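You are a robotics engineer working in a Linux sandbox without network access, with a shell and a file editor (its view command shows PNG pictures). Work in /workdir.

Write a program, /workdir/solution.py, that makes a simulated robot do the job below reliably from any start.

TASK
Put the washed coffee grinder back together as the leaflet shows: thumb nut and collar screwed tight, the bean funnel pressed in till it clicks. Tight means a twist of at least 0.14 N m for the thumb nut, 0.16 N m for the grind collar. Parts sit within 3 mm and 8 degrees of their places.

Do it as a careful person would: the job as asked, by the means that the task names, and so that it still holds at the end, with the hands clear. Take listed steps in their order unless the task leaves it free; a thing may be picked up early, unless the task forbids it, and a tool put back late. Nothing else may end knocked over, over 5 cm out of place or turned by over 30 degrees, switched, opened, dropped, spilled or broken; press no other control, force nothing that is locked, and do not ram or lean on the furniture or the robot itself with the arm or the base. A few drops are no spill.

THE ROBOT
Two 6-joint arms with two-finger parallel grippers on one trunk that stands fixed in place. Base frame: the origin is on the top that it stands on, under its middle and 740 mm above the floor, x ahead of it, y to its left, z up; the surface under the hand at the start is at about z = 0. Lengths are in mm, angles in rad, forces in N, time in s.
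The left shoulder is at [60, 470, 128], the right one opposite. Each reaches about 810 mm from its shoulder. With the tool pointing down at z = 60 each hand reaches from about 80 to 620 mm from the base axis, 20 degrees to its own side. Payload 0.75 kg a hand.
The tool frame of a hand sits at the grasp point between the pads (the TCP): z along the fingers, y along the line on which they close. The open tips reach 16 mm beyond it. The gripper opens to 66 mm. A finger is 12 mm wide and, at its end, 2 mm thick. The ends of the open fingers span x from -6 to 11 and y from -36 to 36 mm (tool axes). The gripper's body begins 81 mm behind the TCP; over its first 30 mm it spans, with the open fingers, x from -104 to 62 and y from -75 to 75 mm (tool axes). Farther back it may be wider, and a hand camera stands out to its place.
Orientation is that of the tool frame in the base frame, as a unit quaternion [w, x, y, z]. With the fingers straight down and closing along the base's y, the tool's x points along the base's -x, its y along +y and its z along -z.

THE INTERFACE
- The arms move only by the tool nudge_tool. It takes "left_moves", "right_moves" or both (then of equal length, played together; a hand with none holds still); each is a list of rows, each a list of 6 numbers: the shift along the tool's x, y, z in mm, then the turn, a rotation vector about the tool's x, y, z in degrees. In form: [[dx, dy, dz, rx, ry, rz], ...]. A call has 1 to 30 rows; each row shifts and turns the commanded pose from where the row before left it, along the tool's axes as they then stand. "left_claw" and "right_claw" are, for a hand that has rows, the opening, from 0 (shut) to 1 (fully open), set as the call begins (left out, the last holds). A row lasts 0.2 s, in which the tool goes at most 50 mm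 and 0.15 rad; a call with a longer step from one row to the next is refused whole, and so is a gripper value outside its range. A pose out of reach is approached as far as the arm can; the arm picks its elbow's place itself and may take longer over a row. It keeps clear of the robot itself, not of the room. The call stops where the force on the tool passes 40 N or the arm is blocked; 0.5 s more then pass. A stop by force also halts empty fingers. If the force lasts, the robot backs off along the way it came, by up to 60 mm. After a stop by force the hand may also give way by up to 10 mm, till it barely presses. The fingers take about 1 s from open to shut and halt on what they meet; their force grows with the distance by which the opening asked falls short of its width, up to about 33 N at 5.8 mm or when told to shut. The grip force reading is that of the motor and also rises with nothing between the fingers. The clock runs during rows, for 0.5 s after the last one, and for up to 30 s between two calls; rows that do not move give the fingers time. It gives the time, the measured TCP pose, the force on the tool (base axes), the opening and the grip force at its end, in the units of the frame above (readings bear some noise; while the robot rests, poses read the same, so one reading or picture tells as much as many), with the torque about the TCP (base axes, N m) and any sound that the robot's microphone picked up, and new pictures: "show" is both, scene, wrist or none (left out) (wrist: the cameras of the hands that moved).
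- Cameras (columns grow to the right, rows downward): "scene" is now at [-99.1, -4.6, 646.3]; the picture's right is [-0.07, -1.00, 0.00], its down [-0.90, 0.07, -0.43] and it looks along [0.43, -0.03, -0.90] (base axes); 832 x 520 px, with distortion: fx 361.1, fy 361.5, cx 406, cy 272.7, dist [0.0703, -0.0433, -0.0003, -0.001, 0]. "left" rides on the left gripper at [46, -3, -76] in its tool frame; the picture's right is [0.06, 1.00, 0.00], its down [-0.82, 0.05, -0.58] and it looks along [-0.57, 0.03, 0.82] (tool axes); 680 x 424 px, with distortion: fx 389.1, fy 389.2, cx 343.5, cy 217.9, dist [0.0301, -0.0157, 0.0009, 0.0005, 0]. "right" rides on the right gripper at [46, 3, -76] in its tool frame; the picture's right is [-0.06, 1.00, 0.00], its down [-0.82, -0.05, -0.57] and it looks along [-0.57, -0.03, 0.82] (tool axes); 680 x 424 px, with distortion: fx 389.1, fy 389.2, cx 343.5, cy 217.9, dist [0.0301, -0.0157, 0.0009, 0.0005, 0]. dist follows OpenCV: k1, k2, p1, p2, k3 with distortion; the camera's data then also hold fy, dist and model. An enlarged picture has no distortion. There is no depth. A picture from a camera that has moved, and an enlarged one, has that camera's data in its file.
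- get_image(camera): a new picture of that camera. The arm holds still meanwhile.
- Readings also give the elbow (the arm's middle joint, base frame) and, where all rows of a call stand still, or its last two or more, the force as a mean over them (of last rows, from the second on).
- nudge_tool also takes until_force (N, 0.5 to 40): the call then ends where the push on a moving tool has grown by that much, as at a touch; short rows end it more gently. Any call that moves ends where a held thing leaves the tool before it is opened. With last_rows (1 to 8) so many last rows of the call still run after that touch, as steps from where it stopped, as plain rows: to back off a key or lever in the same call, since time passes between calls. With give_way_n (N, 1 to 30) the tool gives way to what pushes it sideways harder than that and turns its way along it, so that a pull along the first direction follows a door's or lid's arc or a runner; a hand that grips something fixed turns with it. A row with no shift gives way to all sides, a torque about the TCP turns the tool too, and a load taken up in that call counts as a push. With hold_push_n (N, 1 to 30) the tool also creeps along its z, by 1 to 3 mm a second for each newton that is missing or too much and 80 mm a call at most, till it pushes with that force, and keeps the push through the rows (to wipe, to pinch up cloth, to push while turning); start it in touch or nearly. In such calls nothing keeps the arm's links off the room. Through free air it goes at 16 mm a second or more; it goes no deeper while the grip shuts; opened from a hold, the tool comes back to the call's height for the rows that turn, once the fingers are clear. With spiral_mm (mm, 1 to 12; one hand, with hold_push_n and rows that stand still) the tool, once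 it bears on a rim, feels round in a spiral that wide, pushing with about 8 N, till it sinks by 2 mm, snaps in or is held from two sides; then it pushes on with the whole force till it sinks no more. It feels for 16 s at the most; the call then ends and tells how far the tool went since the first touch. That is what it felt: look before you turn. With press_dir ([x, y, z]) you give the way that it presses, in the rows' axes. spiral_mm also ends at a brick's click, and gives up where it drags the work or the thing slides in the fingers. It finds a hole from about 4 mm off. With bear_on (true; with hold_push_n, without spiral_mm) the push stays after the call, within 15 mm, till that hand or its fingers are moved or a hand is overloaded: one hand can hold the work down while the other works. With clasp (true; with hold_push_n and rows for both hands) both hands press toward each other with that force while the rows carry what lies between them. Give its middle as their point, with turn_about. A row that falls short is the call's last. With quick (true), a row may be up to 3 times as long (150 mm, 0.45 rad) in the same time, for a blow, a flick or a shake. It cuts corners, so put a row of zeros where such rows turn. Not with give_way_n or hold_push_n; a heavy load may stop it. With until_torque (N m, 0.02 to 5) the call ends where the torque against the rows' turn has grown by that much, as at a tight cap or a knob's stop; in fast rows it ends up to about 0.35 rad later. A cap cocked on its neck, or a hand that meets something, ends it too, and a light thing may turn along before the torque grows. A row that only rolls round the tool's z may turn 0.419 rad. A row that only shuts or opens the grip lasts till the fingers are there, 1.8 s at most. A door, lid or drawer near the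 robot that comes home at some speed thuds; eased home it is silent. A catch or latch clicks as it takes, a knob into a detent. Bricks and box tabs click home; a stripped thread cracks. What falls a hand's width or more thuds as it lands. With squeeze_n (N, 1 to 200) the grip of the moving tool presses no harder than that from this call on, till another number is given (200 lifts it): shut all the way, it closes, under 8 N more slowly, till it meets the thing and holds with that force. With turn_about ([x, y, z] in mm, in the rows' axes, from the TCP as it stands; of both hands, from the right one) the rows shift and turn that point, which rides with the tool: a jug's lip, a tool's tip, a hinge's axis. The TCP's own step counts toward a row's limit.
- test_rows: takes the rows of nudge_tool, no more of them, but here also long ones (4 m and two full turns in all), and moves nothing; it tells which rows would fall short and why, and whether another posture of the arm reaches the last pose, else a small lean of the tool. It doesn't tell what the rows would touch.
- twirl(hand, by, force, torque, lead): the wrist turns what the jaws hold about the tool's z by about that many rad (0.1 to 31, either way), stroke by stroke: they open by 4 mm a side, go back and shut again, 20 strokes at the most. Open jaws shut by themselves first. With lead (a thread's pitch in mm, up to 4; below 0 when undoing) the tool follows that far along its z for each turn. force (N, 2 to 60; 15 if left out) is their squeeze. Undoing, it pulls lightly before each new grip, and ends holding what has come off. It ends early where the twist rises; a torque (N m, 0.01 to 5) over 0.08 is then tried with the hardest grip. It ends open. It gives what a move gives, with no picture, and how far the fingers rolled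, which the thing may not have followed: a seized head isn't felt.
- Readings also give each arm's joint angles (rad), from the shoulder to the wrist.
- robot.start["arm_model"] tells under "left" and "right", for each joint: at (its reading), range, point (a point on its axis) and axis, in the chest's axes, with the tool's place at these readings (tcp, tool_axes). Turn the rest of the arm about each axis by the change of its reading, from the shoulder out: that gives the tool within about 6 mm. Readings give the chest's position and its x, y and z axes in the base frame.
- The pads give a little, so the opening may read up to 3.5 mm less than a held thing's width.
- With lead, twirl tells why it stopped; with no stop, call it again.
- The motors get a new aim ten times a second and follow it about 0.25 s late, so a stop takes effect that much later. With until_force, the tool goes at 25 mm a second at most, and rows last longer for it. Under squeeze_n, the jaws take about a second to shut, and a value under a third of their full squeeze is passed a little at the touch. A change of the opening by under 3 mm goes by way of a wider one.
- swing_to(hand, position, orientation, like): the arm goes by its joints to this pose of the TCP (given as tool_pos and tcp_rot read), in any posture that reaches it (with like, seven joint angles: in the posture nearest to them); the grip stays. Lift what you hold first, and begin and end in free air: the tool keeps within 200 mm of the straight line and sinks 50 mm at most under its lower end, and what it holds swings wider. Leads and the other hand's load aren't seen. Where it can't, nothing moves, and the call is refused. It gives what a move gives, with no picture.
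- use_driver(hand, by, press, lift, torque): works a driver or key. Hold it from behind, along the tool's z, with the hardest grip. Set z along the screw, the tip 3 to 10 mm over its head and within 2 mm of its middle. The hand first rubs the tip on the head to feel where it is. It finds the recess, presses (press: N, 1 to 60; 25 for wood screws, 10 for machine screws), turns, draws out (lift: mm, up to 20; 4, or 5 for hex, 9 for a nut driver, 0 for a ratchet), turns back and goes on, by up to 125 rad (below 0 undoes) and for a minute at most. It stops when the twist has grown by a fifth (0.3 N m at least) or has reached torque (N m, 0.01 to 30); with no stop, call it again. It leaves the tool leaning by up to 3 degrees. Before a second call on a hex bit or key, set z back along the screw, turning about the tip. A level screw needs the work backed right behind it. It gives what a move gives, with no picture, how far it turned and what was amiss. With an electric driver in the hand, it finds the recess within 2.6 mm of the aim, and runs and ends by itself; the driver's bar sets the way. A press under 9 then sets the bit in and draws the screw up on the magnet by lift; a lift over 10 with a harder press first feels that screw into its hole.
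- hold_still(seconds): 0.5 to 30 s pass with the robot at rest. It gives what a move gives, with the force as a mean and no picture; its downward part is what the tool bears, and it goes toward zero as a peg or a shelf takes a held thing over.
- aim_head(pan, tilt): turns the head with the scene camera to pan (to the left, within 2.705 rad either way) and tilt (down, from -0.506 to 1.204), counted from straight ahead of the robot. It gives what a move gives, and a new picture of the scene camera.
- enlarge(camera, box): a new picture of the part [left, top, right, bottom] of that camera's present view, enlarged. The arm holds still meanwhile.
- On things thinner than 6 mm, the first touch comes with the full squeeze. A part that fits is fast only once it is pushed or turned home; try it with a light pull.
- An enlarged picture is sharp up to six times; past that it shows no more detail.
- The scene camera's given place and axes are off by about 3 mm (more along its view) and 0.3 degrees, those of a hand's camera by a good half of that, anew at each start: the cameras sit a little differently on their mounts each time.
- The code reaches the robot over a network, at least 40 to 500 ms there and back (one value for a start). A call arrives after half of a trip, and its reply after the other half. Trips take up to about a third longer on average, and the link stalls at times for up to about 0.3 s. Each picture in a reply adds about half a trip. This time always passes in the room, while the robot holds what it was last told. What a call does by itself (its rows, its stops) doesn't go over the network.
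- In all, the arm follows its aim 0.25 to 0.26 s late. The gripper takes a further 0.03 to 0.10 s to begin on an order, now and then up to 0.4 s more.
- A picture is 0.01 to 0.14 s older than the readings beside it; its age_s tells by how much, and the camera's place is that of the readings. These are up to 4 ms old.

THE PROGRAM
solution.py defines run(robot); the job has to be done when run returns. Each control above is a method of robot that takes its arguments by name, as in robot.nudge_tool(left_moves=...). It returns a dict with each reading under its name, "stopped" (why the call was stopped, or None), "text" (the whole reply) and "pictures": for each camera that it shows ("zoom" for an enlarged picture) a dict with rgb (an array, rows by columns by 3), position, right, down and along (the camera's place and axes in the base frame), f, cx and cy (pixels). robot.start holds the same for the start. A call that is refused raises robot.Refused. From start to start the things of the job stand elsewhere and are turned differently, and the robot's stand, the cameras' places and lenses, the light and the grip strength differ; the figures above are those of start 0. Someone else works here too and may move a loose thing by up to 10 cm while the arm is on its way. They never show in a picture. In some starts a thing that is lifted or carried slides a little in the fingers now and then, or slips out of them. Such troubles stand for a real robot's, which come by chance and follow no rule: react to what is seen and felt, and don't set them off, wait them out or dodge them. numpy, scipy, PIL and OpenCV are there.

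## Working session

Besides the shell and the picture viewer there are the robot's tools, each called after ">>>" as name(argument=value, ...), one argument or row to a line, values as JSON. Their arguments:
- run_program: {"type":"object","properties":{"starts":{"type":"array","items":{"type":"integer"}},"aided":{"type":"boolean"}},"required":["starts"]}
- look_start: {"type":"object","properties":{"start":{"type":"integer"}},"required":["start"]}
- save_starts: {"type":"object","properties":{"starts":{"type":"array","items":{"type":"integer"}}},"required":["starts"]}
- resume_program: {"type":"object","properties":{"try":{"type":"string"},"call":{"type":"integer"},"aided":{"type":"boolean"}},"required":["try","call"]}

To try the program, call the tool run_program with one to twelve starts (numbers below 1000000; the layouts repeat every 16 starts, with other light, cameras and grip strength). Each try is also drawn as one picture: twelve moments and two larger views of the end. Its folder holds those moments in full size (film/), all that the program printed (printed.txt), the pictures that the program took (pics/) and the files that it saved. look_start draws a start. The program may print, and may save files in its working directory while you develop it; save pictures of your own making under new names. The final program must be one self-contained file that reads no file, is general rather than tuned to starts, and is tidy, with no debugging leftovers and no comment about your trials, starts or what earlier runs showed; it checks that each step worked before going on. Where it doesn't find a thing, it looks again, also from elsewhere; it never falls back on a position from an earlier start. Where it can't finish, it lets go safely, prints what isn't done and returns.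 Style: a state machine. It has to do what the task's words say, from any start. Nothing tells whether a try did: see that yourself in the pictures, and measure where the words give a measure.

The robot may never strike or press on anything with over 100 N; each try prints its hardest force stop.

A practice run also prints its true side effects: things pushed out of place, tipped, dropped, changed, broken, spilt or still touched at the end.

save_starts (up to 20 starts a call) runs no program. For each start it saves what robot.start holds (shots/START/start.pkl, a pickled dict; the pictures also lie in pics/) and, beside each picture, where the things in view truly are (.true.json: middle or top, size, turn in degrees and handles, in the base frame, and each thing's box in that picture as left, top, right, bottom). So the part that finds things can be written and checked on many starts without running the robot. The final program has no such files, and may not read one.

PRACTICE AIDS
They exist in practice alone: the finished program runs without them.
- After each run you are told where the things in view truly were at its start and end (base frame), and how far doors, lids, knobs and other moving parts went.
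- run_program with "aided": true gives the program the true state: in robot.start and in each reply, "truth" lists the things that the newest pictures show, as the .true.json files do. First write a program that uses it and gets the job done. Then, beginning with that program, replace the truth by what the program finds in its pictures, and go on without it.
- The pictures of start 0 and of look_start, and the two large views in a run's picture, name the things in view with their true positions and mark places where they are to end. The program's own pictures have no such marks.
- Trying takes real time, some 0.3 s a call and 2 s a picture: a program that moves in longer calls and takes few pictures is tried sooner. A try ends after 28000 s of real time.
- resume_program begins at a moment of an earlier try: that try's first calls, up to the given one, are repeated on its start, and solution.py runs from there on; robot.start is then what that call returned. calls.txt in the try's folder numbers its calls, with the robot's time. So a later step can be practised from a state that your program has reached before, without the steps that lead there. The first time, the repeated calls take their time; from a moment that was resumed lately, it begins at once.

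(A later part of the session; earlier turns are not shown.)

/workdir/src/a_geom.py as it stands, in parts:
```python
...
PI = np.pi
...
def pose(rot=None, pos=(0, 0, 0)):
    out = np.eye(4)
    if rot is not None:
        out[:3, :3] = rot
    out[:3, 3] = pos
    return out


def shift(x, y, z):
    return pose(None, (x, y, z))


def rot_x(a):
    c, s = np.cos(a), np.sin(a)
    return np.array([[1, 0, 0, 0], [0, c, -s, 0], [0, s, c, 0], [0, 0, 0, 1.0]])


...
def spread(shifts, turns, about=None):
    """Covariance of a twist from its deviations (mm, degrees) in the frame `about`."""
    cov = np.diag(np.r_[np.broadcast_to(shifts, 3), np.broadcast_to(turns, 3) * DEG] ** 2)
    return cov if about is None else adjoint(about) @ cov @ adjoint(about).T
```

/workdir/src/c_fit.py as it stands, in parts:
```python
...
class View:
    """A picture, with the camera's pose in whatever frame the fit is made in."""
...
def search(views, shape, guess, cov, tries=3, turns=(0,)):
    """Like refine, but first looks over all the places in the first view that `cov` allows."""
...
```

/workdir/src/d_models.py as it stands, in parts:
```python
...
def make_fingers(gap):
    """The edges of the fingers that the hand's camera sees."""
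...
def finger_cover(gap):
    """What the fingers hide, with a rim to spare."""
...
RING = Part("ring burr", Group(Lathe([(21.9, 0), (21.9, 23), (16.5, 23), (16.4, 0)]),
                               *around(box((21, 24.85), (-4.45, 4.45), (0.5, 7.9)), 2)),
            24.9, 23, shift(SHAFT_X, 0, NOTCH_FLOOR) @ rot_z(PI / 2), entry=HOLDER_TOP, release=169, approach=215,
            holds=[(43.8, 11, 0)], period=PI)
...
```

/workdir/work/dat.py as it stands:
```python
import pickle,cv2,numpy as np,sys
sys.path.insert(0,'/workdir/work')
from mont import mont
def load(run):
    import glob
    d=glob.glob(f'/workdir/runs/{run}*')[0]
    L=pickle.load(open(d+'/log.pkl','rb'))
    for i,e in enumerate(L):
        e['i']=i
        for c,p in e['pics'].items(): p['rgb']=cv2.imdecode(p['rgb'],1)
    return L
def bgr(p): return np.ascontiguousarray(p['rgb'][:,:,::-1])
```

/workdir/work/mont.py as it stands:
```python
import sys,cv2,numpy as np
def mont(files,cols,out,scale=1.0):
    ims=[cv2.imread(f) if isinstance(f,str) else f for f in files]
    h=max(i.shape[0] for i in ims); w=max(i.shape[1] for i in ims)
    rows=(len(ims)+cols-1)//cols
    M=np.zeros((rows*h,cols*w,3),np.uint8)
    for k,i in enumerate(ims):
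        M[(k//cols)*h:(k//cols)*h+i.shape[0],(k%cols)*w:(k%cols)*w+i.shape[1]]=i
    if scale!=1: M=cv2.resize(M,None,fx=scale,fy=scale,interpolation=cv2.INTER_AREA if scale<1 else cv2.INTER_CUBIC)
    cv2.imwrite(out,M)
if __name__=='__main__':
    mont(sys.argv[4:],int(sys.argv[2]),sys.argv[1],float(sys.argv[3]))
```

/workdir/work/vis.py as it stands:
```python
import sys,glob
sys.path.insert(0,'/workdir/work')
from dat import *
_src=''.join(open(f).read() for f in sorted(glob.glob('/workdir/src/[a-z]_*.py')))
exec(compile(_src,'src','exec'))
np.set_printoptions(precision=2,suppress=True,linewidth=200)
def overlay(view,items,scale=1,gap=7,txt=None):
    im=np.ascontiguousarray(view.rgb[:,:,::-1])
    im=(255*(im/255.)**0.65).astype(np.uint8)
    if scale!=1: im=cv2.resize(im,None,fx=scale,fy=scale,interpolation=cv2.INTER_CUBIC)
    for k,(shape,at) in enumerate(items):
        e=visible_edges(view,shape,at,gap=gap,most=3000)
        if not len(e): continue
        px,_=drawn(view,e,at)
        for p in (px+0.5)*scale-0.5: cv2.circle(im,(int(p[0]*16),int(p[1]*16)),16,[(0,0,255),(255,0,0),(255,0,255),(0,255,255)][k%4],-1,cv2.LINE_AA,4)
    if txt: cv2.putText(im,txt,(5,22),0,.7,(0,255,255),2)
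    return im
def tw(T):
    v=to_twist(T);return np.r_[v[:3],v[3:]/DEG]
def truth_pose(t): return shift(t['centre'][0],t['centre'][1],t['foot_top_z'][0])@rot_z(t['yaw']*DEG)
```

```bash
cd /workdir && ls runs/008_start2 runs/008_start2/pics | head -60; cat runs/008_start2/printed.txt | cut -c1-220
```

```text
runs/008_start2:
calls.txt
film
film.png
pics
printed.txt
solution.py

runs/008_start2/pics:
000_left.json
000_left.png
000_right.json
000_right.png
000_scene.json
000_scene.png
001_scene.json
001_scene.png
005_scene.json
005_scene.png
007_left.json
007_left.png
011_left.json
011_left.png
017_right.json
017_right.png
021_right.json
021_right.png
026_right.json
026_right.png
028_right.json
028_right.png
035_right.json
035_right.png
038_right.json
038_right.png
044_right.json
044_right.png
052_right.json
052_right.png
056_right.json
056_right.png
061_left.json
061_left.png
064_left.json
064_left.png
070_left.json
070_left.png
073_left.json
073_left.png
086_left.json
086_left.png
102_left.json
102_left.png
106_left.json
106_left.png
110_left.json
110_left.png
112_left.json
112_left.png
118_left.json
#0 0s -- survey_truth
   #1 get_image !! {'taken': ''}
   #2 nudge_tool !! {"left joints allow a turn about the tool's z of": [2.967, -2.967]}
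   #3 nudge_tool !! {"right joints allow a turn about the tool's z of": [3.142, -2.967]}
#4 10s -- calibrate
   #5 nudge_tool !! {"left joints allow a turn about the tool's z of": [2.967, -2.967]}
   #6 nudge_tool !! {"left joints allow a turn about the tool's z of": [2.967, -2.967]}
#6 15s    fit fingers OK 0.89 n198 s5 [ 3.15 -1.81 -1.15  0.03  0.03  0.19]
#6 15s    fit grinder body OK 0.77 n567 s3 [ -1.59 -15.72   3.66  -1.68  -1.01  -1.9 ]
   #7 nudge_tool !! {"left joints allow a turn about the tool's z of": [2.967, -2.967]}
#7 17s    gap 36 -> 36.0 0.1
   #8 nudge_tool !! {"left joints allow a turn about the tool's z of": [3.84, -2.094]}
   #9 nudge_tool !! {"left joints allow a turn about the tool's z of": [3.84, -2.094]}
#9 21s    fit fingers OK 0.78 n202 s14 [ 0.22  0.8   0.12  0.14  0.05 -0.01]
#9 21s    fit grinder body OK 0.81 n478 s1 [ 0.1   0.96 -0.46 -0.01 -0.05  0.08]
   #10 nudge_tool !! {"left joints allow a turn about the tool's z of": [3.84, -2.094]}
#10 22s    gap 36 -> 36.0 0.0
   #11 nudge_tool !! {"left joints allow a turn about the tool's z of": [2.967, -3.142]}
   #12 nudge_tool !! {"right joints allow a turn about the tool's z of": [2.967, -2.967]}
   #13 nudge_tool !! {"right joints allow a turn about the tool's z of": [2.967, -2.967]}
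#13 33s    fit fingers OK 0.94 n199 s4 [-0.1   1.01 -3.34 -0.06 -0.    0.03]
#13 33s    fit grinder body OK 0.74 n584 s0 [-6.33  5.74  2.71  0.97  0.99  0.79]
   #14 nudge_tool !! {"right joints allow a turn about the tool's z of": [2.967, -2.967]}
#14 35s    gap 36 -> 36.0 0.1
   #15 nudge_tool !! {"right joints allow a turn about the tool's z of": [2.094, -3.84]}
   #16 nudge_tool !! {"right joints allow a turn about the tool's z of": [2.094, -3.84]}
#16 38s    fit fingers OK 0.83 n204 s3 [ 0.08  0.38  0.01  0.04  0.03 -0.01]
#16 38s    fit grinder body OK 0.79 n392 s0 [-0.32  0.26 -0.07  0.    0.03 -0.05]
   #17 nudge_tool !! {"right joints allow a turn about the tool's z of": [2.094, -3.84]}
#17 40s    gap 36 -> 36.0 0.1
#17 40s left dq [-12.98   8.31 -12.19  -0.61  37.82  22.96] cam [-3.22  1.37  1.05 -0.16 -0.05 -0.2 ]
#17 40s right dq [  8.08   2.08   1.21 -26.13   4.8   10.75] cam [ 0.05 -1.21  3.32  0.02 -0.02 -0.03]
#17 40s -- choose
#17 40s ===== dosing cup right lean 24 rest None
   #18 nudge_tool !! {"right joints allow a turn about the tool's z of": [2.094, -3.84]}
#18 42s    gap 66.0 -> 66.1 0.0
   #19 nudge_tool !! {"right joints allow a turn about the tool's z of": [2.967, -3.142]}
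   #20 nudge_tool !! {"right joints allow a turn about the tool's z of": [2.967, -3.142]}
#20 47s    fit fingers OK 0.73 n198 s5 [-0.07 -0.3  -0.06 -0.03 -0.02  0.19]
#20 47s    fit dosing cup OK 0.79 n94 s0 [ 1.9   0.72 -0.19  0.03 -0.    0.04]
#20 47s -- take
   #21 nudge_tool !! {"right joints allow a turn about the tool's z of": [2.967, -3.142]}
   #22 nudge_tool !! {"right joints allow a turn about the tool's z of": [2.967, -3.142]}
#22 50s    fit dosing cup OK 0.85 n238 s1 [ 0.4  -0.09  0.29  0.13  0.2   0.24]
   #23 nudge_tool !! {"right joints allow a turn about the tool's z of": [2.967, -3.142]}
   #24 nudge_tool !! {"right joints allow a turn about the tool's z of": [2.967, -3.142]}
   #25 nudge_tool !! {"right joints allow a turn about the tool's z of": [2.967, -3.142]}
#25 56s    gap 0 -> 57.1 32.4
   #26 nudge_tool !! {"right joints allow a turn about the tool's z of": [2.967, -3.142]}
   #27 nudge_tool !! {"right joints allow a turn about the tool's z of": [2.967, -3.142]}
#27 59s    fit dosing cup OK 0.82 n308 s0 [ 0.32  0.43 -0.01  0.03 -0.12 -0.03]
#27 59s -- carry
   #28 nudge_tool !! {"right joints allow a turn about the tool's z of": [2.094, -3.84]}
#28 63s -- align
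   #29 nudge_tool !! {"right joints allow a turn about the tool's z of": [2.094, -3.84]}
#29 64s    fit dosing cup OK 0.78 n308 s4 [ 0.35 -0.68 -0.13  0.19 -0.01  0.02]
#29 64s    fit grinder body OK 0.81 n352 s0 [-0.44 -0.23 -0.9  -0.03  0.04 -0.  ]
   #30 nudge_tool !! {"right joints allow a turn about the tool's z of": [2.094, -3.84]}
   #31 nudge_tool !! {"right joints allow a turn about the tool's z of": [2.094, -3.84]}
   #32 nudge_tool !! {"right joints allow a turn about the tool's z of": [2.094, -3.84]}
   #33 nudge_tool !! {"right joints allow a turn about the tool's z of": [2.094, -3.84]}
   #34 nudge_tool !! {"right joints allow a turn about the tool's z of": [2.094, -3.84]}
#34 72s    fit dosing cup OK 0.79 n308 s0 [ 0.12  0.02  0.04 -0.1  -0.11  0.  ]
#34 72s    fit grinder body OK 0.83 n327 s0 [-0.11 -0.16  0.19 -0.01 -0.    0.  ]
   #35 nudge_tool !! {"right joints allow a turn about the tool's z of": [2.094, -3.84]}
#35 74s    aligned [ 0.03 -0.03 27.43]
#35 74s -- insert
   #36 nudge_tool !! {"right joints allow a turn about the tool's z of": [2.094, -3.84]}
#36 77s    push [ 0.16  0.37 23.13] miss [0.08 0.18 1.7 ] F [0.6, 2.3, 2.2] gap 57.1
   #37 nudge_tool !! {"right joints allow a turn about the tool's z of": [2.094, -3.84]}
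#37 80s    push [ 0.88  0.09 18.93] miss [ 0.51 -0.23  1.79] F [0.7, 2.5, 3.3] gap 57.1
   #38 nudge_tool !! {"right joints allow a turn about the tool's z of": [2.094, -3.84]}
#38 83s    push [-0.09  0.63 16.  ] miss [-0.2   0.31  2.49] F [-2.5, -12.3, 0.6] gap 57.1
   #39 nudge_tool !! {"right joints allow a turn about the tool's z of": [2.094, -3.84]}
#39 86s    push [ 0.28  1.17 15.74] miss [-0.12  0.86  5.23] F [-3.5, -11.5, 2.8] gap 57.1
#39 86s -- blocked
#39 86s BLOCKED [ 0.28  1.17 15.74]
   #40 nudge_tool !! {"right joints allow a turn about the tool's z of": [2.094, -3.84]}
#40 88s    fit dosing cup OK 0.78 n308 s3 [ 0.34  0.1   0.02  0.19 -0.62  0.  ]
#40 88s    fit grinder body OK 0.83 n304 s0 [-0.21 -0.13 -0.06  0.02  0.05 -0.02]
#40 88s    TRUTH dosing cup [0.2 1. ] [16.0, 78.0] yaw -164.0 tilt 0
#40 88s now [ 0.16  1.11 15.76]
#40 88s -- let_go
   #41 nudge_tool !! {"right joints allow a turn about the tool's z of": [2.094, -3.84]}
#41 90s    gap 65 -> 65.0 0.0
   #42 nudge_tool !! {"right joints allow a turn about the tool's z of": [2.094, -3.84]}
#42 93s -- check
   #43 nudge_tool !! {"right joints allow a turn about the tool's z of": [2.094, -3.84]}
#43 94s    fit grinder body OK 0.80 n416 s0 [ 0.27  0.17  0.01  0.02 -0.05  0.02]
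#43 94s    fit dosing cup OK 0.79 n261 s3 [-0.46 -0.86  1.97  0.18  0.01 -0.02]
#43 94s    seated [ 0.15  0.81 15.97] tilt 0.2
#43 94s    TRUTH dosing cup [0.2 1. ] [16.0, 78.0] yaw -164.0 tilt 0
#43 94s -- choose
   #44 nudge_tool !! {"right joints allow a turn about the tool's z of": [3.142, -2.967]}
#44 102s ===== grounds chute left lean 0 rest None
   #45 nudge_tool !! {"left joints allow a turn about the tool's z of": [2.967, -3.142]}
#45 104s    gap 41.8 -> 42.0 0.1
   #46 nudge_tool !! {"left joints allow a turn about the tool's z of": [3.142, -2.967]}
   #47 nudge_tool !! {"left joints allow a turn about the tool's z of": [3.142, -2.967]}
#47 107s    fit fingers BAD 0.36 n202 s4 [-0.01  0.24 -0.    0.06 -0.   -0.16]
#47 107s    fit grounds chute OK 0.83 n96 s2 [-2.63 -4.07 -0.57 -0.39  0.22  0.2 ]
#47 107s -- take
   #48 nudge_tool !! {"left joints allow a turn about the tool's z of": [3.142, -2.967]}
   #49 nudge_tool !! {"left joints allow a turn about the tool's z of": [3.142, -2.967]}
#49 110s    fit grounds chute OK 0.80 n154 s3 [-0.45 -0.57  1.21  0.06 -0.15  0.14]
   #50 nudge_tool !! {"left joints allow a turn about the tool's z of": [3.142, -2.967]}
   #51 nudge_tool !! {"left joints allow a turn about the tool's z of": [0.349, -0.175]}
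   #52 nudge_tool !! {"left joints allow a turn about the tool's z of": [0.349, -0.175]}
#52 116s    gap 0 -> 23.2 33.5
   #53 nudge_tool !! {"left joints allow a turn about the tool's z of": [3.142, -2.967]}
   #54 nudge_tool !! {"left joints allow a turn about the tool's z of": [3.142, -2.967]}
#54 120s    fit grounds chute OK 0.74 n121 s3 [-1.1  -0.69  0.89 -0.23 -0.09 -0.26]
#54 120s -- carry
   #55 nudge_tool !! {"left joints allow a turn about the tool's z of": [4.014, -1.92]}
#55 125s -- align
   #56 nudge_tool !! {"left joints allow a turn about the tool's z of": [4.014, -1.92]}
#56 126s    fit grounds chute OK 0.69 n120 s0 [-0.13  0.06  0.13  0.16  0.02  0.11]
#56 126s    fit grinder body OK 0.81 n281 s2 [ 0.9  -1.44 -2.4  -0.21 -0.04  0.14]
   #57 nudge_tool !! {"left joints allow a turn about the tool's z of": [4.014, -1.92]}
   #58 nudge_tool !! {"left joints allow a turn about the tool's z of": [4.014, -1.92]}
   #59 nudge_tool !! {"left joints allow a turn about the tool's z of": [4.014, -1.92]}
   #60 nudge_tool !! {"left joints allow a turn about the tool's z of": [4.014, -1.92]}
   #61 nudge_tool !! {"left joints allow a turn about the tool's z of": [4.014, -1.92]}
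   #62 nudge_tool !! {"left joints allow a turn about the tool's z of": [4.014, -1.92]}
   #63 nudge_tool !! {"left joints allow a turn about the tool's z of": [4.014, -1.92]}
   #64 nudge_tool !! {"left joints allow a turn about the tool's z of": [4.014, -1.92]}
   #65 nudge_tool !! {"left joints allow a turn about the tool's z of": [4.014, -1.92]}
   #66 nudge_tool !! {"left joints allow a turn about the tool's z of": [4.014, -1.92]}
   #67 nudge_tool !! {"left joints allow a turn about the tool's z of": [4.014, -1.92]}
#67 149s    fit grounds chute OK 0.51 n122 s1 [-0.12 -0.19  0.17  0.41  0.06 -0.03]
#67 149s    fit grinder body OK 0.86 n109 s0 [-0.09 -0.14 -0.18 -0.03  0.01 -0.1 ]
   #68 nudge_tool !! {"left joints allow a turn about the tool's z of": [4.014, -1.92]}
   #69 nudge_tool !! {"left joints allow a turn about the tool's z of": [4.014, -1.92]}
   #70 nudge_tool !! {"left joints allow a turn about the tool's z of": [4.014, -1.92]}
   #71 nudge_tool !! {"left joints allow a turn about the tool's z of": [4.014, -1.92]}
   #72 nudge_tool !! {"left joints allow a turn about the tool's z of": [4.014, -1.92]}
   #73 nudge_tool !! {"left joints allow a turn about the tool's z of": [4.014, -1.92]}
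   #74 nudge_tool !! {"left joints allow a turn about the tool's z of": [4.014, -1.92]}
   #75 nudge_tool !! {"left joints allow a turn about the tool's z of": [4.014, -1.92]}
#75 164s    aligned [ -2.25  -1.03 131.57]
#75 164s -- insert
   #76 nudge_tool !! {"left joints allow a turn about the tool's z of": [4.014, -1.92]}
#76 167s    push [ -2.13  -2.05 129.44] miss [-2.09 -1.9   3.88] F [-3.7, -1.9, 3.8] gap 23.2
   #77 nudge_tool !! {"left joints allow a turn about the tool's z of": [4.014, -1.92]}
#77 170s    push [ -2.09  -2.44 125.58] miss [-2.09 -2.2   3.02] F [-3.7, -1.3, 2.1] gap 23.2
   #78 nudge_tool !! {"left joints allow a turn about the tool's z of": [4.014, -1.92]}
#78 174s    push [ -1.95  -2.99 123.54] miss [-2.01 -2.7   3.97] F [-4.8, 0.8, 2.9] gap 23.2
   #79 nudge_tool !! {"left joints allow a turn about the tool's z of": [4.014, -1.92]}
#79 177s    push [ -1.91  -3.67 122.99] miss [-2.07 -3.18  6.43] F [-2.6, -4.6, 12.2] gap 23.2
#79 177s -- blocked
#79 177s BLOCKED [ -1.91  -3.67 122.99]
   #80 nudge_tool !! {"left joints allow a turn about the tool's z of": [4.014, -1.92]}
#80 178s    fit grounds chute OK 0.47 n122 s1 [-0.07 -0.22  0.11  0.17  0.05  0.07]
#80 178s    fit grinder body OK 0.81 n116 s0 [ 0.01  0.23  0.01  0.02 -0.01 -0.04]
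#80 178s    TRUTH grounds chute [-3. -4.] [119.0, 174.0] yaw -90.0 tilt 12
#80 178s now [ -2.08  -3.94 123.11]
#80 178s -- let_go
   #81 nudge_tool !! {"left joints allow a turn about the tool's z of": [4.014, -1.92]}
#81 180s    gap 30.8 -> 31.3 0.2
   #82 nudge_tool !! {"left joints allow a turn about the tool's z of": [4.014, -1.92]}
#82 183s -- check
   #83 nudge_tool !! {"left joints allow a turn about the tool's z of": [4.014, -1.92]}
#83 184s    fit grinder body OK 0.68 n488 s1 [ 0.   -0.15  0.32 -0.13 -0.12 -0.1 ]
#83 184s    fit grounds chute BAD 0.18 n81 s0 [ 0.06  0.06  0.71 -0.31  0.46 -1.18]
#83 184s    seated [ 0.   0.  99.3] tilt 0.0
#83 184s    TRUTH grounds chute [-1.  5.] [109.0, 170.0] yaw -93.0 tilt 29
#83 184s -- choose
#83 184s ===== sweeper wheel left lean 0 rest None
   #84 nudge_tool !! {"left joints allow a turn about the tool's z of": [4.014, -1.92]}
#84 187s    gap 60.1 -> 60.0 0.0
   #85 nudge_tool !! {"left joints allow a turn about the tool's z of": [2.793, -3.142]}
   #86 nudge_tool !! {"left joints allow a turn about the tool's z of": [2.793, -3.142]}
#86 192s    fit fingers BAD 0.18 n203 s2 [ 0.14 -0.25 -0.07  0.   -0.    0.04]
#86 192s    fit sweeper wheel OK 0.93 n172 s8 [-1.33  7.92  2.63  0.73  0.29 -0.22]
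#86 192s -- take
   #87 nudge_tool !! {"left joints allow a turn about the tool's z of": [2.793, -3.142]}
   #88 nudge_tool !! {"left joints allow a turn about the tool's z of": [2.793, -3.142]}
#88 196s    fit sweeper wheel OK 0.88 n302 s1 [ 0.39  0.69 -0.07 -0.16 -0.02 -0.15]
   #89 nudge_tool !! {"left joints allow a turn about the tool's z of": [2.793, -3.142]}
   #90 nudge_tool !! {"left joints allow a turn about the tool's z of": [2.793, -3.142]}
   #91 nudge_tool !! {"left joints allow a turn about the tool's z of": [2.793, -3.142]}
#91 201s    gap 0 -> 41.2 32.2
   #92 nudge_tool !! {"left joints allow a turn about the tool's z of": [2.793, -3.142]}
   #93 nudge_tool !! {"left joints allow a turn about the tool's z of": [2.793, -3.142]}
#93 204s    fit sweeper wheel OK 0.86 n324 s1 [ 0.65  0.42 -0.05 -0.38 -0.1   0.13]
#93 204s -- carry
   #94 nudge_tool !! {"left joints allow a turn about the tool's z of": [3.142, -2.967]}
#94 210s -- align
   #95 nudge_tool !! {"left joints allow a turn about the tool's z of": [3.142, -2.967]}
#95 211s    fit sweeper wheel OK 0.89 n326 s15 [ 0.7  -1.26 -0.06  0.03  0.02 -0.07]
#95 211s    fit grinder body OK 0.56 n212 s1 [ 0.58  3.62 -2.3   0.48  0.09 -0.05]
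   #96 nudge_tool !! {"left joints allow a turn about the tool's z of": [3.142, -2.967]}
   #97 nudge_tool !! {"left joints allow a turn about the tool's z of": [3.142, -2.967]}
   #98 nudge_tool !! {"left joints allow a turn about the tool's z of": [3.142, -2.967]}
#98 216s    fit sweeper wheel OK 0.90 n326 s2 [ 0.37 -0.43 -0.11 -0.01 -0.06  0.  ]
< truncated lines 256-293 >
... z of": [2.618, -3.316]}
   #116 nudge_tool !! {"left joints allow a turn about the tool's z of": [2.618, -3.316]}
   #117 nudge_tool !! {"left joints allow a turn about the tool's z of": [2.618, -3.316]}
#117 251s    gap 0 -> 27.5 32.6
   #118 nudge_tool !! {"left joints allow a turn about the tool's z of": [2.618, -3.316]}
   #119 nudge_tool !! {"left joints allow a turn about the tool's z of": [2.618, -3.316]}
#119 254s    fit cone burr OK 0.51 n110 s0 [ 0.09 -0.09  0.39 -0.01 -0.37  0.04]
#119 254s -- carry
   #120 nudge_tool !! {"left joints allow a turn about the tool's z of": [2.618, -3.491]}
#120 259s -- align
   #121 nudge_tool !! {"left joints allow a turn about the tool's z of": [2.618, -3.491]}
#121 260s    fit cone burr OK 0.48 n113 s2 [ 0.26 -0.53  0.08 -0.05  0.14  0.04]
#121 260s    fit grinder body OK 0.76 n195 s1 [ 0.7  -1.89  0.57 -0.17 -0.21  0.02]
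   #122 nudge_tool !! {"left joints allow a turn about the tool's z of": [2.618, -3.491]}
   #123 nudge_tool !! {"left joints allow a turn about the tool's z of": [2.618, -3.491]}
   #124 nudge_tool !! {"left joints allow a turn about the tool's z of": [2.618, -3.491]}
#124 265s    fit cone burr OK 0.57 n113 s0 [ 0.14 -0.06  0.15  0.04  0.08  0.04]
#124 265s    fit grinder body OK 0.80 n210 s0 [ 0.15 -0.07 -0.1   0.06 -0.04  0.02]
   #125 nudge_tool !! {"left joints allow a turn about the tool's z of": [2.618, -3.491]}
   #126 nudge_tool !! {"left joints allow a turn about the tool's z of": [2.618, -3.491]}
   #127 nudge_tool !! {"left joints allow a turn about the tool's z of": [2.618, -3.491]}
   #128 nudge_tool !! {"left joints allow a turn about the tool's z of": [2.618, -3.491]}
   #129 nudge_tool !! {"left joints allow a turn about the tool's z of": [2.618, -3.491]}
   #130 nudge_tool !! {"left joints allow a turn about the tool's z of": [2.618, -3.491]}
   #131 nudge_tool !! {"left joints allow a turn about the tool's z of": [2.618, -3.491]}
   #132 nudge_tool !! {"left joints allow a turn about the tool's z of": [2.618, -3.491]}
#132 278s    aligned [ -0.12   0.1  201.51]
#132 278s -- insert
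   #133 nudge_tool !! {"left joints allow a turn about the tool's z of": [2.618, -3.491]}
#133 280s    push [  0.82   0.43 195.19] miss [ 0.83  0.39 -0.34] F [10.5, -13.5, 4.2] gap 27.5
   #134 nudge_tool !! {"left joints allow a turn about the tool's z of": [2.618, -3.491]}
#134 283s    push [  1.33   0.31 187.45] miss [ 1.35  0.27 -1.74] F [11.2, -13.4, 2.8] gap 27.5
   #135 nudge_tool !! {"left joints allow a turn about the tool's z of": [2.618, -3.491]}
#135 286s    push [  0.37  -0.68 180.1 ] miss [ 0.44 -0.71 -1.36] F [9.3, -12.9, 3.6] gap 27.5
   #136 nudge_tool !! {"left joints allow a turn about the tool's z of": [2.618, -3.491]}
#136 288s    push [  0.37  -0.27 173.  ] miss [ 0.42 -0.32 -1.11] F [9.7, -14.5, 3.9] gap 27.5
#136 288s -- let_go
   #137 nudge_tool !! {"left joints allow a turn about the tool's z of": [2.618, -3.491]}
#137 290s    gap 35.6 -> 35.4 0.1
   #138 nudge_tool !! {"left joints allow a turn about the tool's z of": [2.618, -3.491]}
#138 292s -- check
   #139 nudge_tool !! {"left joints allow a turn about the tool's z of": [2.618, -3.491]}
#139 293s    fit grinder body OK 0.81 n278 s0 [ 0.21 -0.02  0.1   0.04 -0.02  0.07]
#139 293s    fit cone burr OK 0.69 n71 s0 [ 0.13  0.15  0.52 -0.04 -0.21  0.07]
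#139 293s    seated [  0.12  -0.1  164.53] tilt 0.2
#139 293s    TRUTH cone burr [-0.1  0. ] [164.0, 186.0] yaw -88.0 tilt 0
#139 293s -- choose
#139 293s ===== thumb nut left lean 0 rest None
   #140 nudge_tool !! {"left joints allow a turn about the tool's z of": [2.618, -3.491]}
#140 295s    gap 43.0 -> 42.6 0.0
   #141 nudge_tool !! {"left joints allow a turn about the tool's z of": [3.142, -2.967]}
   #142 nudge_tool !! {"left joints allow a turn about the tool's z of": [3.142, -2.967]}
#142 301s    fit fingers BAD 0.20 n202 s0 [ 0.02 -0.02  0.01 -0.    0.    0.  ]
#142 301s    fit thumb nut OK 0.66 n44 s2 [ 2.98 -2.14  0.36 -0.1  -0.2  -0.01]
#142 301s -- take
   #143 nudge_tool !! {"left joints allow a turn about the tool's z of": [3.142, -2.967]}
   #144 nudge_tool !! {"left joints allow a turn about the tool's z of": [3.142, -2.967]}
#144 304s    fit thumb nut OK 0.70 n81 s1 [-0.27 -0.24  1.25  0.12 -0.16  0.02]
   #145 nudge_tool !! {"left joints allow a turn about the tool's z of": [3.142, -2.967]}
   #146 nudge_tool !! {"left joints allow a turn about the tool's z of": [3.142, -2.967]}
   #147 nudge_tool !! {"left joints allow a turn about the tool's z of": [3.142, -2.967]}
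   #148 nudge_tool !! {"left joints allow a turn about the tool's z of": [3.142, -2.967]}
   #149 nudge_tool !! {"left joints allow a turn about the tool's z of": [3.142, -2.967]}
   #150 nudge_tool !! {"left joints allow a turn about the tool's z of": [3.142, -2.967]}
   #151 nudge_tool !! {"left joints allow a turn about the tool's z of": [3.142, -2.967]}
#151 316s    gap 0 -> 23.8 33.0
   #152 nudge_tool !! {"left joints allow a turn about the tool's z of": [3.142, -2.967]}
   #153 nudge_tool !! {"left joints allow a turn about the tool's z of": [3.142, -2.967]}
#153 319s    fit thumb nut OK 0.78 n84 s1 [-0.31 -1.    0.55 -0.27  0.08 -0.03]
#153 319s -- carry
   #154 nudge_tool !! {"left joints allow a turn about the tool's z of": [3.665, -2.443]}
#154 324s -- align
   #155 nudge_tool !! {"left joints allow a turn about the tool's z of": [3.665, -2.443]}
#155 325s    fit thumb nut OK 0.64 n94 s6 [-0.82  0.4  -0.08 -0.15 -0.1   0.01]
#155 325s    fit grinder body OK 0.67 n167 s2 [ 1.1   3.99 -2.83  0.65 -0.01  0.04]
   #156 nudge_tool !! {"left joints allow a turn about the tool's z of": [3.665, -2.443]}
   #157 nudge_tool !! {"left joints allow a turn about the tool's z of": [3.665, -2.443]}
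   #158 nudge_tool !! {"left joints allow a turn about the tool's z of": [3.665, -2.443]}
#158 330s    fit thumb nut OK 0.58 n88 s1 [-0.46 -0.09 -0.02  0.   -0.04 -0.  ]
#158 330s    fit grinder body OK 0.81 n170 s1 [-0.17  0.1  -0.17 -0.07  0.09  0.07]
   #159 nudge_tool !! {"left joints allow a turn about the tool's z of": [3.665, -2.443]}
   #160 nudge_tool !! {"left joints allow a turn about the tool's z of": [3.665, -2.443]}
   #161 nudge_tool !! {"left joints allow a turn about the tool's z of": [3.665, -2.443]}
   #162 nudge_tool !! {"left joints allow a turn about the tool's z of": [3.665, -2.443]}
#162 337s    aligned [  0.36  -0.12 200.55]
#162 337s -- insert
   #163 nudge_tool !! {"left joints allow a turn about the tool's z of": [3.665, -2.443]}
#163 339s    push [ -0.53   0.28 194.09] miss [-0.49  0.25 -0.47] F [7.0, -10.4, 2.5] gap 24.1
   #164 nudge_tool !! {"left joints allow a turn about the tool's z of": [3.665, -2.443]}
#164 340s    push [ -0.53   0.27 194.1 ] miss [-0.54  0.31  2.6 ] F [7.1, -8.4, 4.0] gap 24.1
   #165 nudge_tool !! {"left joints allow a turn about the tool's z of": [3.665, -2.443]}
#165 342s    push [ -0.37   0.25 193.82] miss [-0.49  0.44  5.36] F [-5.8, 7.7, 3.4] gap 23.8
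#165 342s -- blocked
#165 342s BLOCKED [ -0.37   0.25 193.82]
   #166 nudge_tool !! {"left joints allow a turn about the tool's z of": [3.665, -2.443]}
#166 344s    fit thumb nut OK 0.68 n86 s1 [-0.27  0.1   0.21 -0.06 -0.04  0.  ]
#166 344s    fit grinder body OK 0.83 n179 s1 [ 0.16  0.15 -0.18 -0.05  0.06  0.05]
#166 344s    TRUTH thumb nut [-0.1  0. ] [192.0, 206.0] yaw -59.0 tilt 0
#166 344s now [ -0.7    0.31 194.16]
#166 344s -- screw
   #167 nudge_tool !! {"left joints allow a turn about the tool's z of": [3.665, -2.443]}
#167 345s    fit thumb nut OK 0.71 n86 s0 [-0.07 -0.06  0.16 -0.01  0.06 -0.  ]
#167 345s    fit grinder body OK 0.83 n179 s0 [ 0.01 -0.04 -0.04 -0.03  0.03  0.01]
#167 345s    TRUTH thumb nut [-0.1  0. ] [192.0, 206.0] yaw -59.0 tilt 0
#167 345s before twirl [ -0.85   0.36 194.37]
   #168 twirl !! {'fingers rolled': 3.002, 'strokes': 2}
#168 354s , -1.4, 0.4] | right_mean force: [0.1, 0.03, -0.05] | right_moment: [-0.01, 0.03, -0.01] | right_finger_gap: 65.0 | right_gripper_force: 0.1 | right_joint angles: [-0.286, -0.513, 0.0, 1.817, 0.047, 1.813, -0.0
   #169 nudge_tool !! {"left joints allow a turn about the tool's z of": [0.524, -5.411]}
#169 355s    TRUTH thumb nut [-0.1  0. ] [192.0, 206.0] yaw 129.0 tilt 0
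#169 355s [  1.85  -0.05 191.12] [ 0.92  0.44  1.03 -0.    1.64 -2.37] 38.3
   #170 twirl !! {'fingers rolled': 3.002, 'strokes': 6}
#170 415s , -0.8, 0.0] | right_mean force: [-0.05, 0.23, 0.06] | right_moment: [-0.01, 0.02, 0.01] | right_finger_gap: 65.0 | right_gripper_force: 0.1 | right_joint angles: [-0.286, -0.513, 0.0, 1.817, 0.047, 1.813, -0.0
   #171 nudge_tool !! {"left joints allow a turn about the tool's z of": [0.698, -5.236]}
#171 416s    TRUTH thumb nut [-0.1  0. ] [191.0, 205.0] yaw -112.0 tilt 0
#171 416s [  0.7   -1.3  194.69] [ 0.92  0.45  1.    0.    1.67 -2.25] 57.7
   #172 twirl !! {'fingers rolled': 3.002, 'strokes': 4}
#172 454s , -0.1, 0.3] | right_mean force: [0.21, -0.42, 0.01] | right_moment: [-0.01, -0.02, 0.0] | right_finger_gap: 65.0 | right_gripper_force: 0.0 | right_joint angles: [-0.286, -0.513, 0.0, 1.817, 0.047, 1.813, -0.0
   #173 nudge_tool !! {"left joints allow a turn about the tool's z of": [0.873, -5.061]}
#173 455s    TRUTH thumb nut [-0.1  0. ] [191.0, 205.0] yaw 80.0 tilt 0
#173 455s [  4.41  -1.05 196.87] [ 0.91  0.46  0.97  0.    1.69 -2.09] 35.7
   #174 twirl !! {'fingers rolled': 3.002, 'strokes': 5}
#174 498s [0.6, -0.2, 0.3] | right_mean force: [0.12, 0.1, -0.18] | right_moment: [0.0, 0.0, 0.01] | right_finger_gap: 65.0 | right_gripper_force: 0.0 | right_joint angles: [-0.286, -0.513, 0.0, 1.817, 0.047, 1.813, -0.0
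   #175 nudge_tool !! {"left joints allow a turn about the tool's z of": [1.047, -4.887]}
#175 499s    TRUTH thumb nut [-0.1  0. ] [190.0, 204.0] yaw -86.0 tilt 0
#175 499s [  4.58   0.32 193.87] [ 0.91  0.46  0.98 -0.    1.68 -1.9 ] 55.7
   #176 twirl !! {'stopped': 'the arm has no room for the strokes', 'fingers rolled': 2.321, 'strokes': 5}
#176 545s -0.7] | right_moment: [-0.03, -0.02, 0.0] | right_finger_gap: 65.0 | right_gripper_force: 0.0 | right_joint angles: [-0.286, -0.513, 0.0, 1.817, 0.047, 1.813, -0.084] | right_elbow: [-31.9, -443.1, 419.1] | che
   #177 nudge_tool !! {"left joints allow a turn about the tool's z of": [0.349, -5.585]}
#177 546s    TRUTH thumb nut [-0.1  0. ] [190.0, 204.0] yaw 140.0 tilt 0
#177 546s [  3.54  -2.3  186.47] [ 0.92  0.46  1.01 -0.01  1.66 -2.58] 22.3
   #178 twirl !! {'stopped': 'the arm has no room for the strokes', 'fingers rolled': 0.122, 'strokes': 4}
#178 577s 6, 1.0] | right_moment: [0.02, 0.0, 0.04] | right_finger_gap: 65.0 | right_gripper_force: 0.1 | right_joint angles: [-0.286, -0.513, 0.0, 1.817, 0.047, 1.813, -0.084] | right_elbow: [-31.9, -443.1, 419.1] | che
   #179 nudge_tool !! {"left joints allow a turn about the tool's z of": [0.524, -5.411]}
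#179 578s    TRUTH thumb nut [-0.1  0. ] [190.0, 204.0] yaw 136.0 tilt 0
#179 578s [  4.53  -2.3  181.41] [ 0.91  0.46  1.03 -0.    1.64 -2.47] 23.2
   #180 twirl !! {'stopped': 'the arm has no room for the strokes', 'fingers rolled': 0.75, 'strokes': 3}
#180 610s , 0.07] | right_moment: [0.01, 0.0, -0.01] | right_finger_gap: 65.0 | right_gripper_force: 0.0 | right_joint angles: [-0.286, -0.513, 0.0, 1.817, 0.047, 1.813, -0.084] | right_elbow: [-31.9, -443.1, 419.1] | ch
   #181 nudge_tool !! {"left joints allow a turn about the tool's z of": [0.175, -5.934]}
#181 612s    TRUTH thumb nut [-0.1  0. ] [190.0, 204.0] yaw 93.0 tilt 0
#181 612s [  2.9   -3.27 179.74] [ 0.91  0.46  1.03 -0.    1.64 -2.87] 23.2
   #182 twirl !! {'fingers rolled': 3.002, 'strokes': 3}
#182 637s 7, -1.1, 0.0] | right_mean force: [0.05, 0.01, 0.15] | right_moment: [-0.03, 0.02, 0.01] | right_finger_gap: 65.0 | right_gripper_force: 0.1 | right_joint angles: [-0.286, -0.513, 0.0, 1.817, 0.047, 1.813, -0.0
   #183 nudge_tool !! {"left joints allow a turn about the tool's z of": [1.222, -4.712]}
#183 638s    TRUTH thumb nut [-0.1  0. ] [189.0, 203.0] yaw -84.0 tilt 0
#183 638s [  3.9    0.52 181.62] [ 0.92  0.46  1.03 -0.01  1.64 -1.79] 36.8
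#183 638s -- let_go
   #184 nudge_tool !! {"left joints allow a turn about the tool's z of": [1.222, -4.712]}
#184 640s    gap 32 -> 31.6 0.1
   #185 nudge_tool !! {"left joints allow a turn about the tool's z of": [1.222, -4.712]}
#185 642s -- check
   #186 nudge_tool !! {"left joints allow a turn about the tool's z of": [1.222, -4.712]}
#186 644s    fit grinder body OK 0.69 n191 s2 [-2.51 -2.99  0.39 -0.28 -0.01 -0.11]
#186 644s    fit thumb nut OK 0.68 n79 s3 [-0.14  0.27  4.69 -1.33 -0.34  0.02]
#186 644s    seated [  0.1    0.16 190.57] tilt 1.4
#186 644s    TRUTH thumb nut [-0.1  0. ] [189.0, 203.0] yaw -84.0 tilt 0
#186 644s -- choose
#186 644s ===== ring burr left lean 0 rest None
   #187 nudge_tool !! {"left joints allow a turn about the tool's z of": [1.222, -4.712]}
#187 646s    gap 61.8 -> 61.8 0.2
   #188 nudge_tool !! {"left joints allow a turn about the tool's z of": [4.189, -1.745]}
   #189 nudge_tool !! {"left joints allow a turn about the tool's z of": [4.363, -1.571]}
   #190 nudge_tool !! {"left joints allow a turn about the tool's z of": [4.363, -1.571]}
#190 656s    fit fingers BAD 0.21 n199 s1 [ 0.11  0.02  0.04  0.01  0.   -0.04]
#190 656s    fit ring burr OK 0.80 n113 s2 [-0.92 -4.71 -0.3  -0.39  0.07 -0.08]
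#190 656s -- take
   #191 nudge_tool !! {"left joints allow a turn about the tool's z of": [4.538, -1.571]}
   #192 nudge_tool !! {"left joints allow a turn about the tool's z of": [4.538, -1.571]}
#192 659s    fit ring burr OK 0.77 n209 s1 [-0.55 -0.22  0.17  0.17 -0.13  0.07]
   #193 nudge_tool !! {"left joints allow a turn about the tool's z of": [4.538, -1.571]}
   #194 nudge_tool !! {"left joints allow a turn about the tool's z of": [4.538, -1.571]}
   #195 nudge_tool !! {"left joints allow a turn about the tool's z of": [4.538, -1.571]}
#195 665s    gap 0 -> 41.5 33.1
   #196 nudge_tool !! {"left joints allow a turn about the tool's z of": [4.538, -1.571]}
   #197 nudge_tool !! {"left joints allow a turn about the tool's z of": [4.538, -1.571]}
#197 668s    fit ring burr OK 0.78 n241 s7 [ 0.55 -2.25 -0.03  0.1  -0.1  -0.11]
#197 668s -- carry
   #198 nudge_tool !! {"left joints allow a turn about the tool's z of": [2.618, -3.316]}
#198 675s -- align
   #199 nudge_tool !! {"left joints allow a turn about the tool's z of": [2.618, -3.316]}
#199 676s    fit ring burr BAD 0.20 n241 s0 [ 0.    0.18 -0.02 -0.08 -0.03  0.03]
Traceback (most recent call last):
  File "solution.py", line 1503, in run
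    try: job_run(JOB)
         ~~~~~~~^^^^^
  File "solution.py", line 1495, in job_run
    state=state()
  File "solution.py", line 1371, in align
    self.sight()
    ~~~~~~~~~~^^
  File "solution.py", line 1365, in sight
    view = self.look_in_hand()
  File "solution.py", line 1342, in look_in_hand
    raise Trouble("the " + part.name + " is not in the hand")
<run_path>.Trouble: the ring burr is not in the hand
```

```bash
cd /workdir && ls runs/008_start2/pics | grep png | tr '\n' ' '; head -c 900 runs/008_start2/calls.txt; echo; cat runs/008_start2/pics/061_left.json; ls runs/008_start9/pics | grep png | tr '\n' ' '; grep -v "allow a turn" runs/008_start9/printed.txt | tail -22 | cut -c1-150
```

```text
000_left.png 000_right.png 000_scene.png 001_scene.png 005_scene.png 007_left.png 011_left.png 017_right.png 021_right.png 026_right.png 028_right.png 035_right.png 038_right.png 044_right.png 052_right.png 056_right.png 061_left.png 064_left.png 070_left.png 073_left.png 086_left.png 102_left.png 106_left.png 110_left.png 112_left.png 118_left.png 120_left.png 124_left.png 136_left.png 140_left.png 142_left.png 148_left.png 150_left.png 154_left.png 170_left.png 174_left.png 176_left.png 186_left.png 188_left.png 192_left.png 200_left.png 201_left.png 204_left.png 207_left.png 210_left.png 213_left.png 216_left.png 219_left.png 222_left.png 224_left.png 227_left.png 232_left.png 234_left.png 239_left.png 241_left.png 1 0.3 s get_image
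2 3.9 s nudge_tool
3 8.8 s nudge_tool
4 10.5 s aim_head
5 14.1 s nudge_tool
6 15.2 s nudge_tool
7 17.2 s nudge_tool
8 19.6 s nudge_tool
9 20.8 s nudge_tool
10 22.4 s nudge_tool
11 26.4 s nudge_tool
12 31.5 s nudge_tool
13 32.7 s nudge_tool
14 34.7 s nudge_tool
15 37.0 s nudge_tool
16 38.2 s nudge_tool
17 39.8 s nudge_tool
18 41.8 s nudge_tool
19 45.8 s nudge_tool
20 46.9 s nudge_tool
21 48.6 s nudge_tool
22 49.8 s nudge_tool
23 51.7 s nudge_tool
24 53.6 s nudge_tool
25 55.5 s nudge_tool
26 57.4 s nudge_tool
27 58.6 s nudge_tool
28 62.7 s nudge_tool
29 63.9 s nudge_tool
30 65.9 s nudge_tool
31 67.5 s nudge_tool
32 69.1 s nudge_tool
33 70.7 s nudge_tool
34 71.9 s nudge_tool
35 74.1 s nudge_tool
36 76.7 s nudge_tool
37 80.0 s nudge_tool
38 83.2 s nudge_tool
39 86.3 s nudge_tool
40 87.5 s nudge_tool
41 90.2 s nudge_tool
42 93.3 s nudge_tool
43 94.5 s nudge_tool
44 102.2 s n
{"position": [164.6, 458.7, 194.3], "right": [-0.1033, 0.9947, -0.0062], "down": [0.7896, 0.0858, 0.6076], "along": [0.6049, 0.0578, -0.7942], "f": 389.1, "cx": 343.5, "cy": 217.9, "fy": 389.2, "dist": [0.0301, -0.0157, 0.0009, 0.0005, 0], "model": "radial", "age_s": 0.106}000_left.png 000_right.png 000_scene.png 001_scene.png 005_scene.png 007_left.png 011_left.png 017_right.png 021_right.png 028_left.png 030_left.png 037_left.png 039_left.png 043_left.png 061_left.png 065_left.png 069_left.png 071_left.png 077_left.png 080_left.png #52 107s -- take
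#54 110s    fit grounds chute OK 0.75 n136 s3 [-0.32  0.94 -1.62 -0.12 -0.17  0.13]
#57 116s    gap 0 -> 22.8 32.4
#59 119s    fit grounds chute OK 0.72 n151 s2 [-1.48  0.28  0.2   0.54  0.06 -0.81]
#59 119s -- carry
#60 125s -- align
#61 126s    fit grounds chute BAD 0.31 n155 s4 [ 0.68  0.08 -0.   -0.04  0.34  0.19]
Traceback (most recent call last):
  File "solution.py", line 1503, in run
    try: job_run(JOB)
         ~~~~~~~^^^^^
  File "solution.py", line 1495, in job_run
    state=state()
  File "solution.py", line 1371, in align
    self.sight()
    ~~~~~~~~~~^^
  File "solution.py", line 1365, in sight
    view = self.look_in_hand()
  File "solution.py", line 1342, in look_in_hand
    raise Trouble("the " + part.name + " is not in the hand")
<run_path>.Trouble: the grounds chute is not in the hand
```

```bash
cd /workdir && p=runs/008_start2/pics; q=runs/008_start9/pics; python work/mont.py work/m1.png 3 0.85 $p/061_left.png $p/070_left.png $p/073_left.png $p/086_left.png $p/102_left.png $p/106_left.png $p/239_left.png $p/241_left.png $q/080_left.png
```

```text
(no output)
```

View /workdir/work/m1.png

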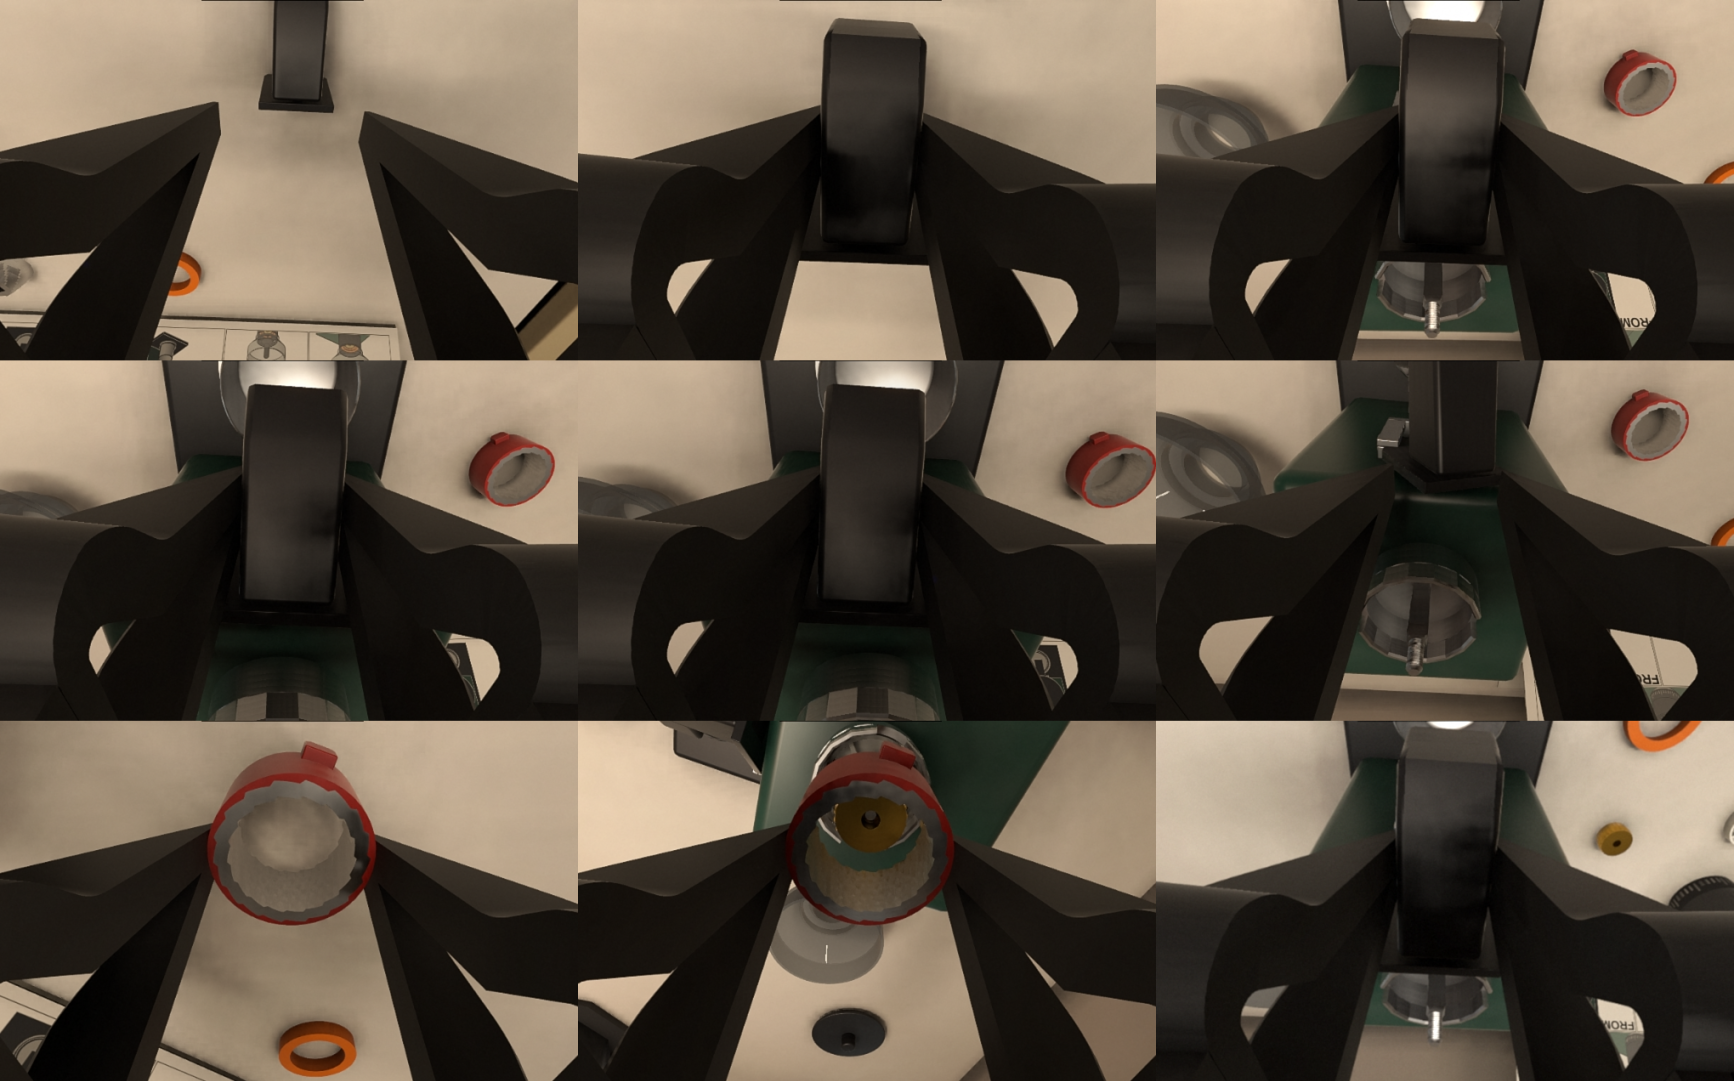

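```bash
cd /workdir && cat >> work/vis.py <<'EOF'
import json
def pic(path):
    d=json.load(open(path+'.json'));d['rgb']=cv2.imread(path+'.png')[:,:,::-1].copy();return d
EOF
cat > work/t1.py <<'EOF'
from vis import *
p='/workdir/runs/008_start2/pics/'
a,b=View(pic(p+'239_left')),View(pic(p+'241_left'))
cam=pose(np.array([[0.06,1,0],[-0.82,0.05,-0.58],[-0.57,0.03,0.82]]).T,(46-3.2,-3+1.4,-76+1))
u,_,vt=np.linalg.svd(cam[:3,:3]);cam[:3,:3]=u@vt
ims=[]
at=shift(3.6,0,15.5+11)@rot_x(PI)
for v in(a,b):
    v.pose=cam;v.blockers=[finger_cover(41.5)]
    f=search([v],RING.shape,at,spread(2,[3,3,20]),turns=np.arange(12)*PI/12)
    print(f.support,f.count,tw(f.pose))
    ims.append(overlay(v,[(RING.shape,f.pose)]))
for n,g in(('061',42),('110',60),('186',42.6),('007',66),('011',36)):
    v=View(pic(p+n+'_left'));v.pose=cam
    f=search([v],make_fingers(g),np.eye(4),spread(2,.3))
    print(n,f.support,f.count,tw(f.pose))
    ims.append(overlay(v,[(make_fingers(g),f.pose)]))
mont(ims[:6],3,'/workdir/work/m1.png',.9)
EOF
cd work && python t1.py
```

```text
0.7758168923965788 242 [   2.92    0.23   26.42   24.   -177.9    -1.  ]
0.7597215787353807 240 [   3.03    0.28   26.33   23.37 -177.81   -1.01]
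061 0.9161181675558276 202 [-1.71  0.26 -0.07  0.01  0.05  0.1 ]
110 0.9331157764102836 201 [-1.66  0.28 -0.19  0.05  0.07  0.15]
186 0.3594214771725567 202 [-4.47  0.4  -1.2   0.06  0.11 -0.05]
007 0.8987370765553072 197 [-1.76  0.28  0.06  0.03  0.03  0.15]
011 0.89978836449958 202 [-1.77  0.25  0.1  -0.03  0.03  0.08]
```

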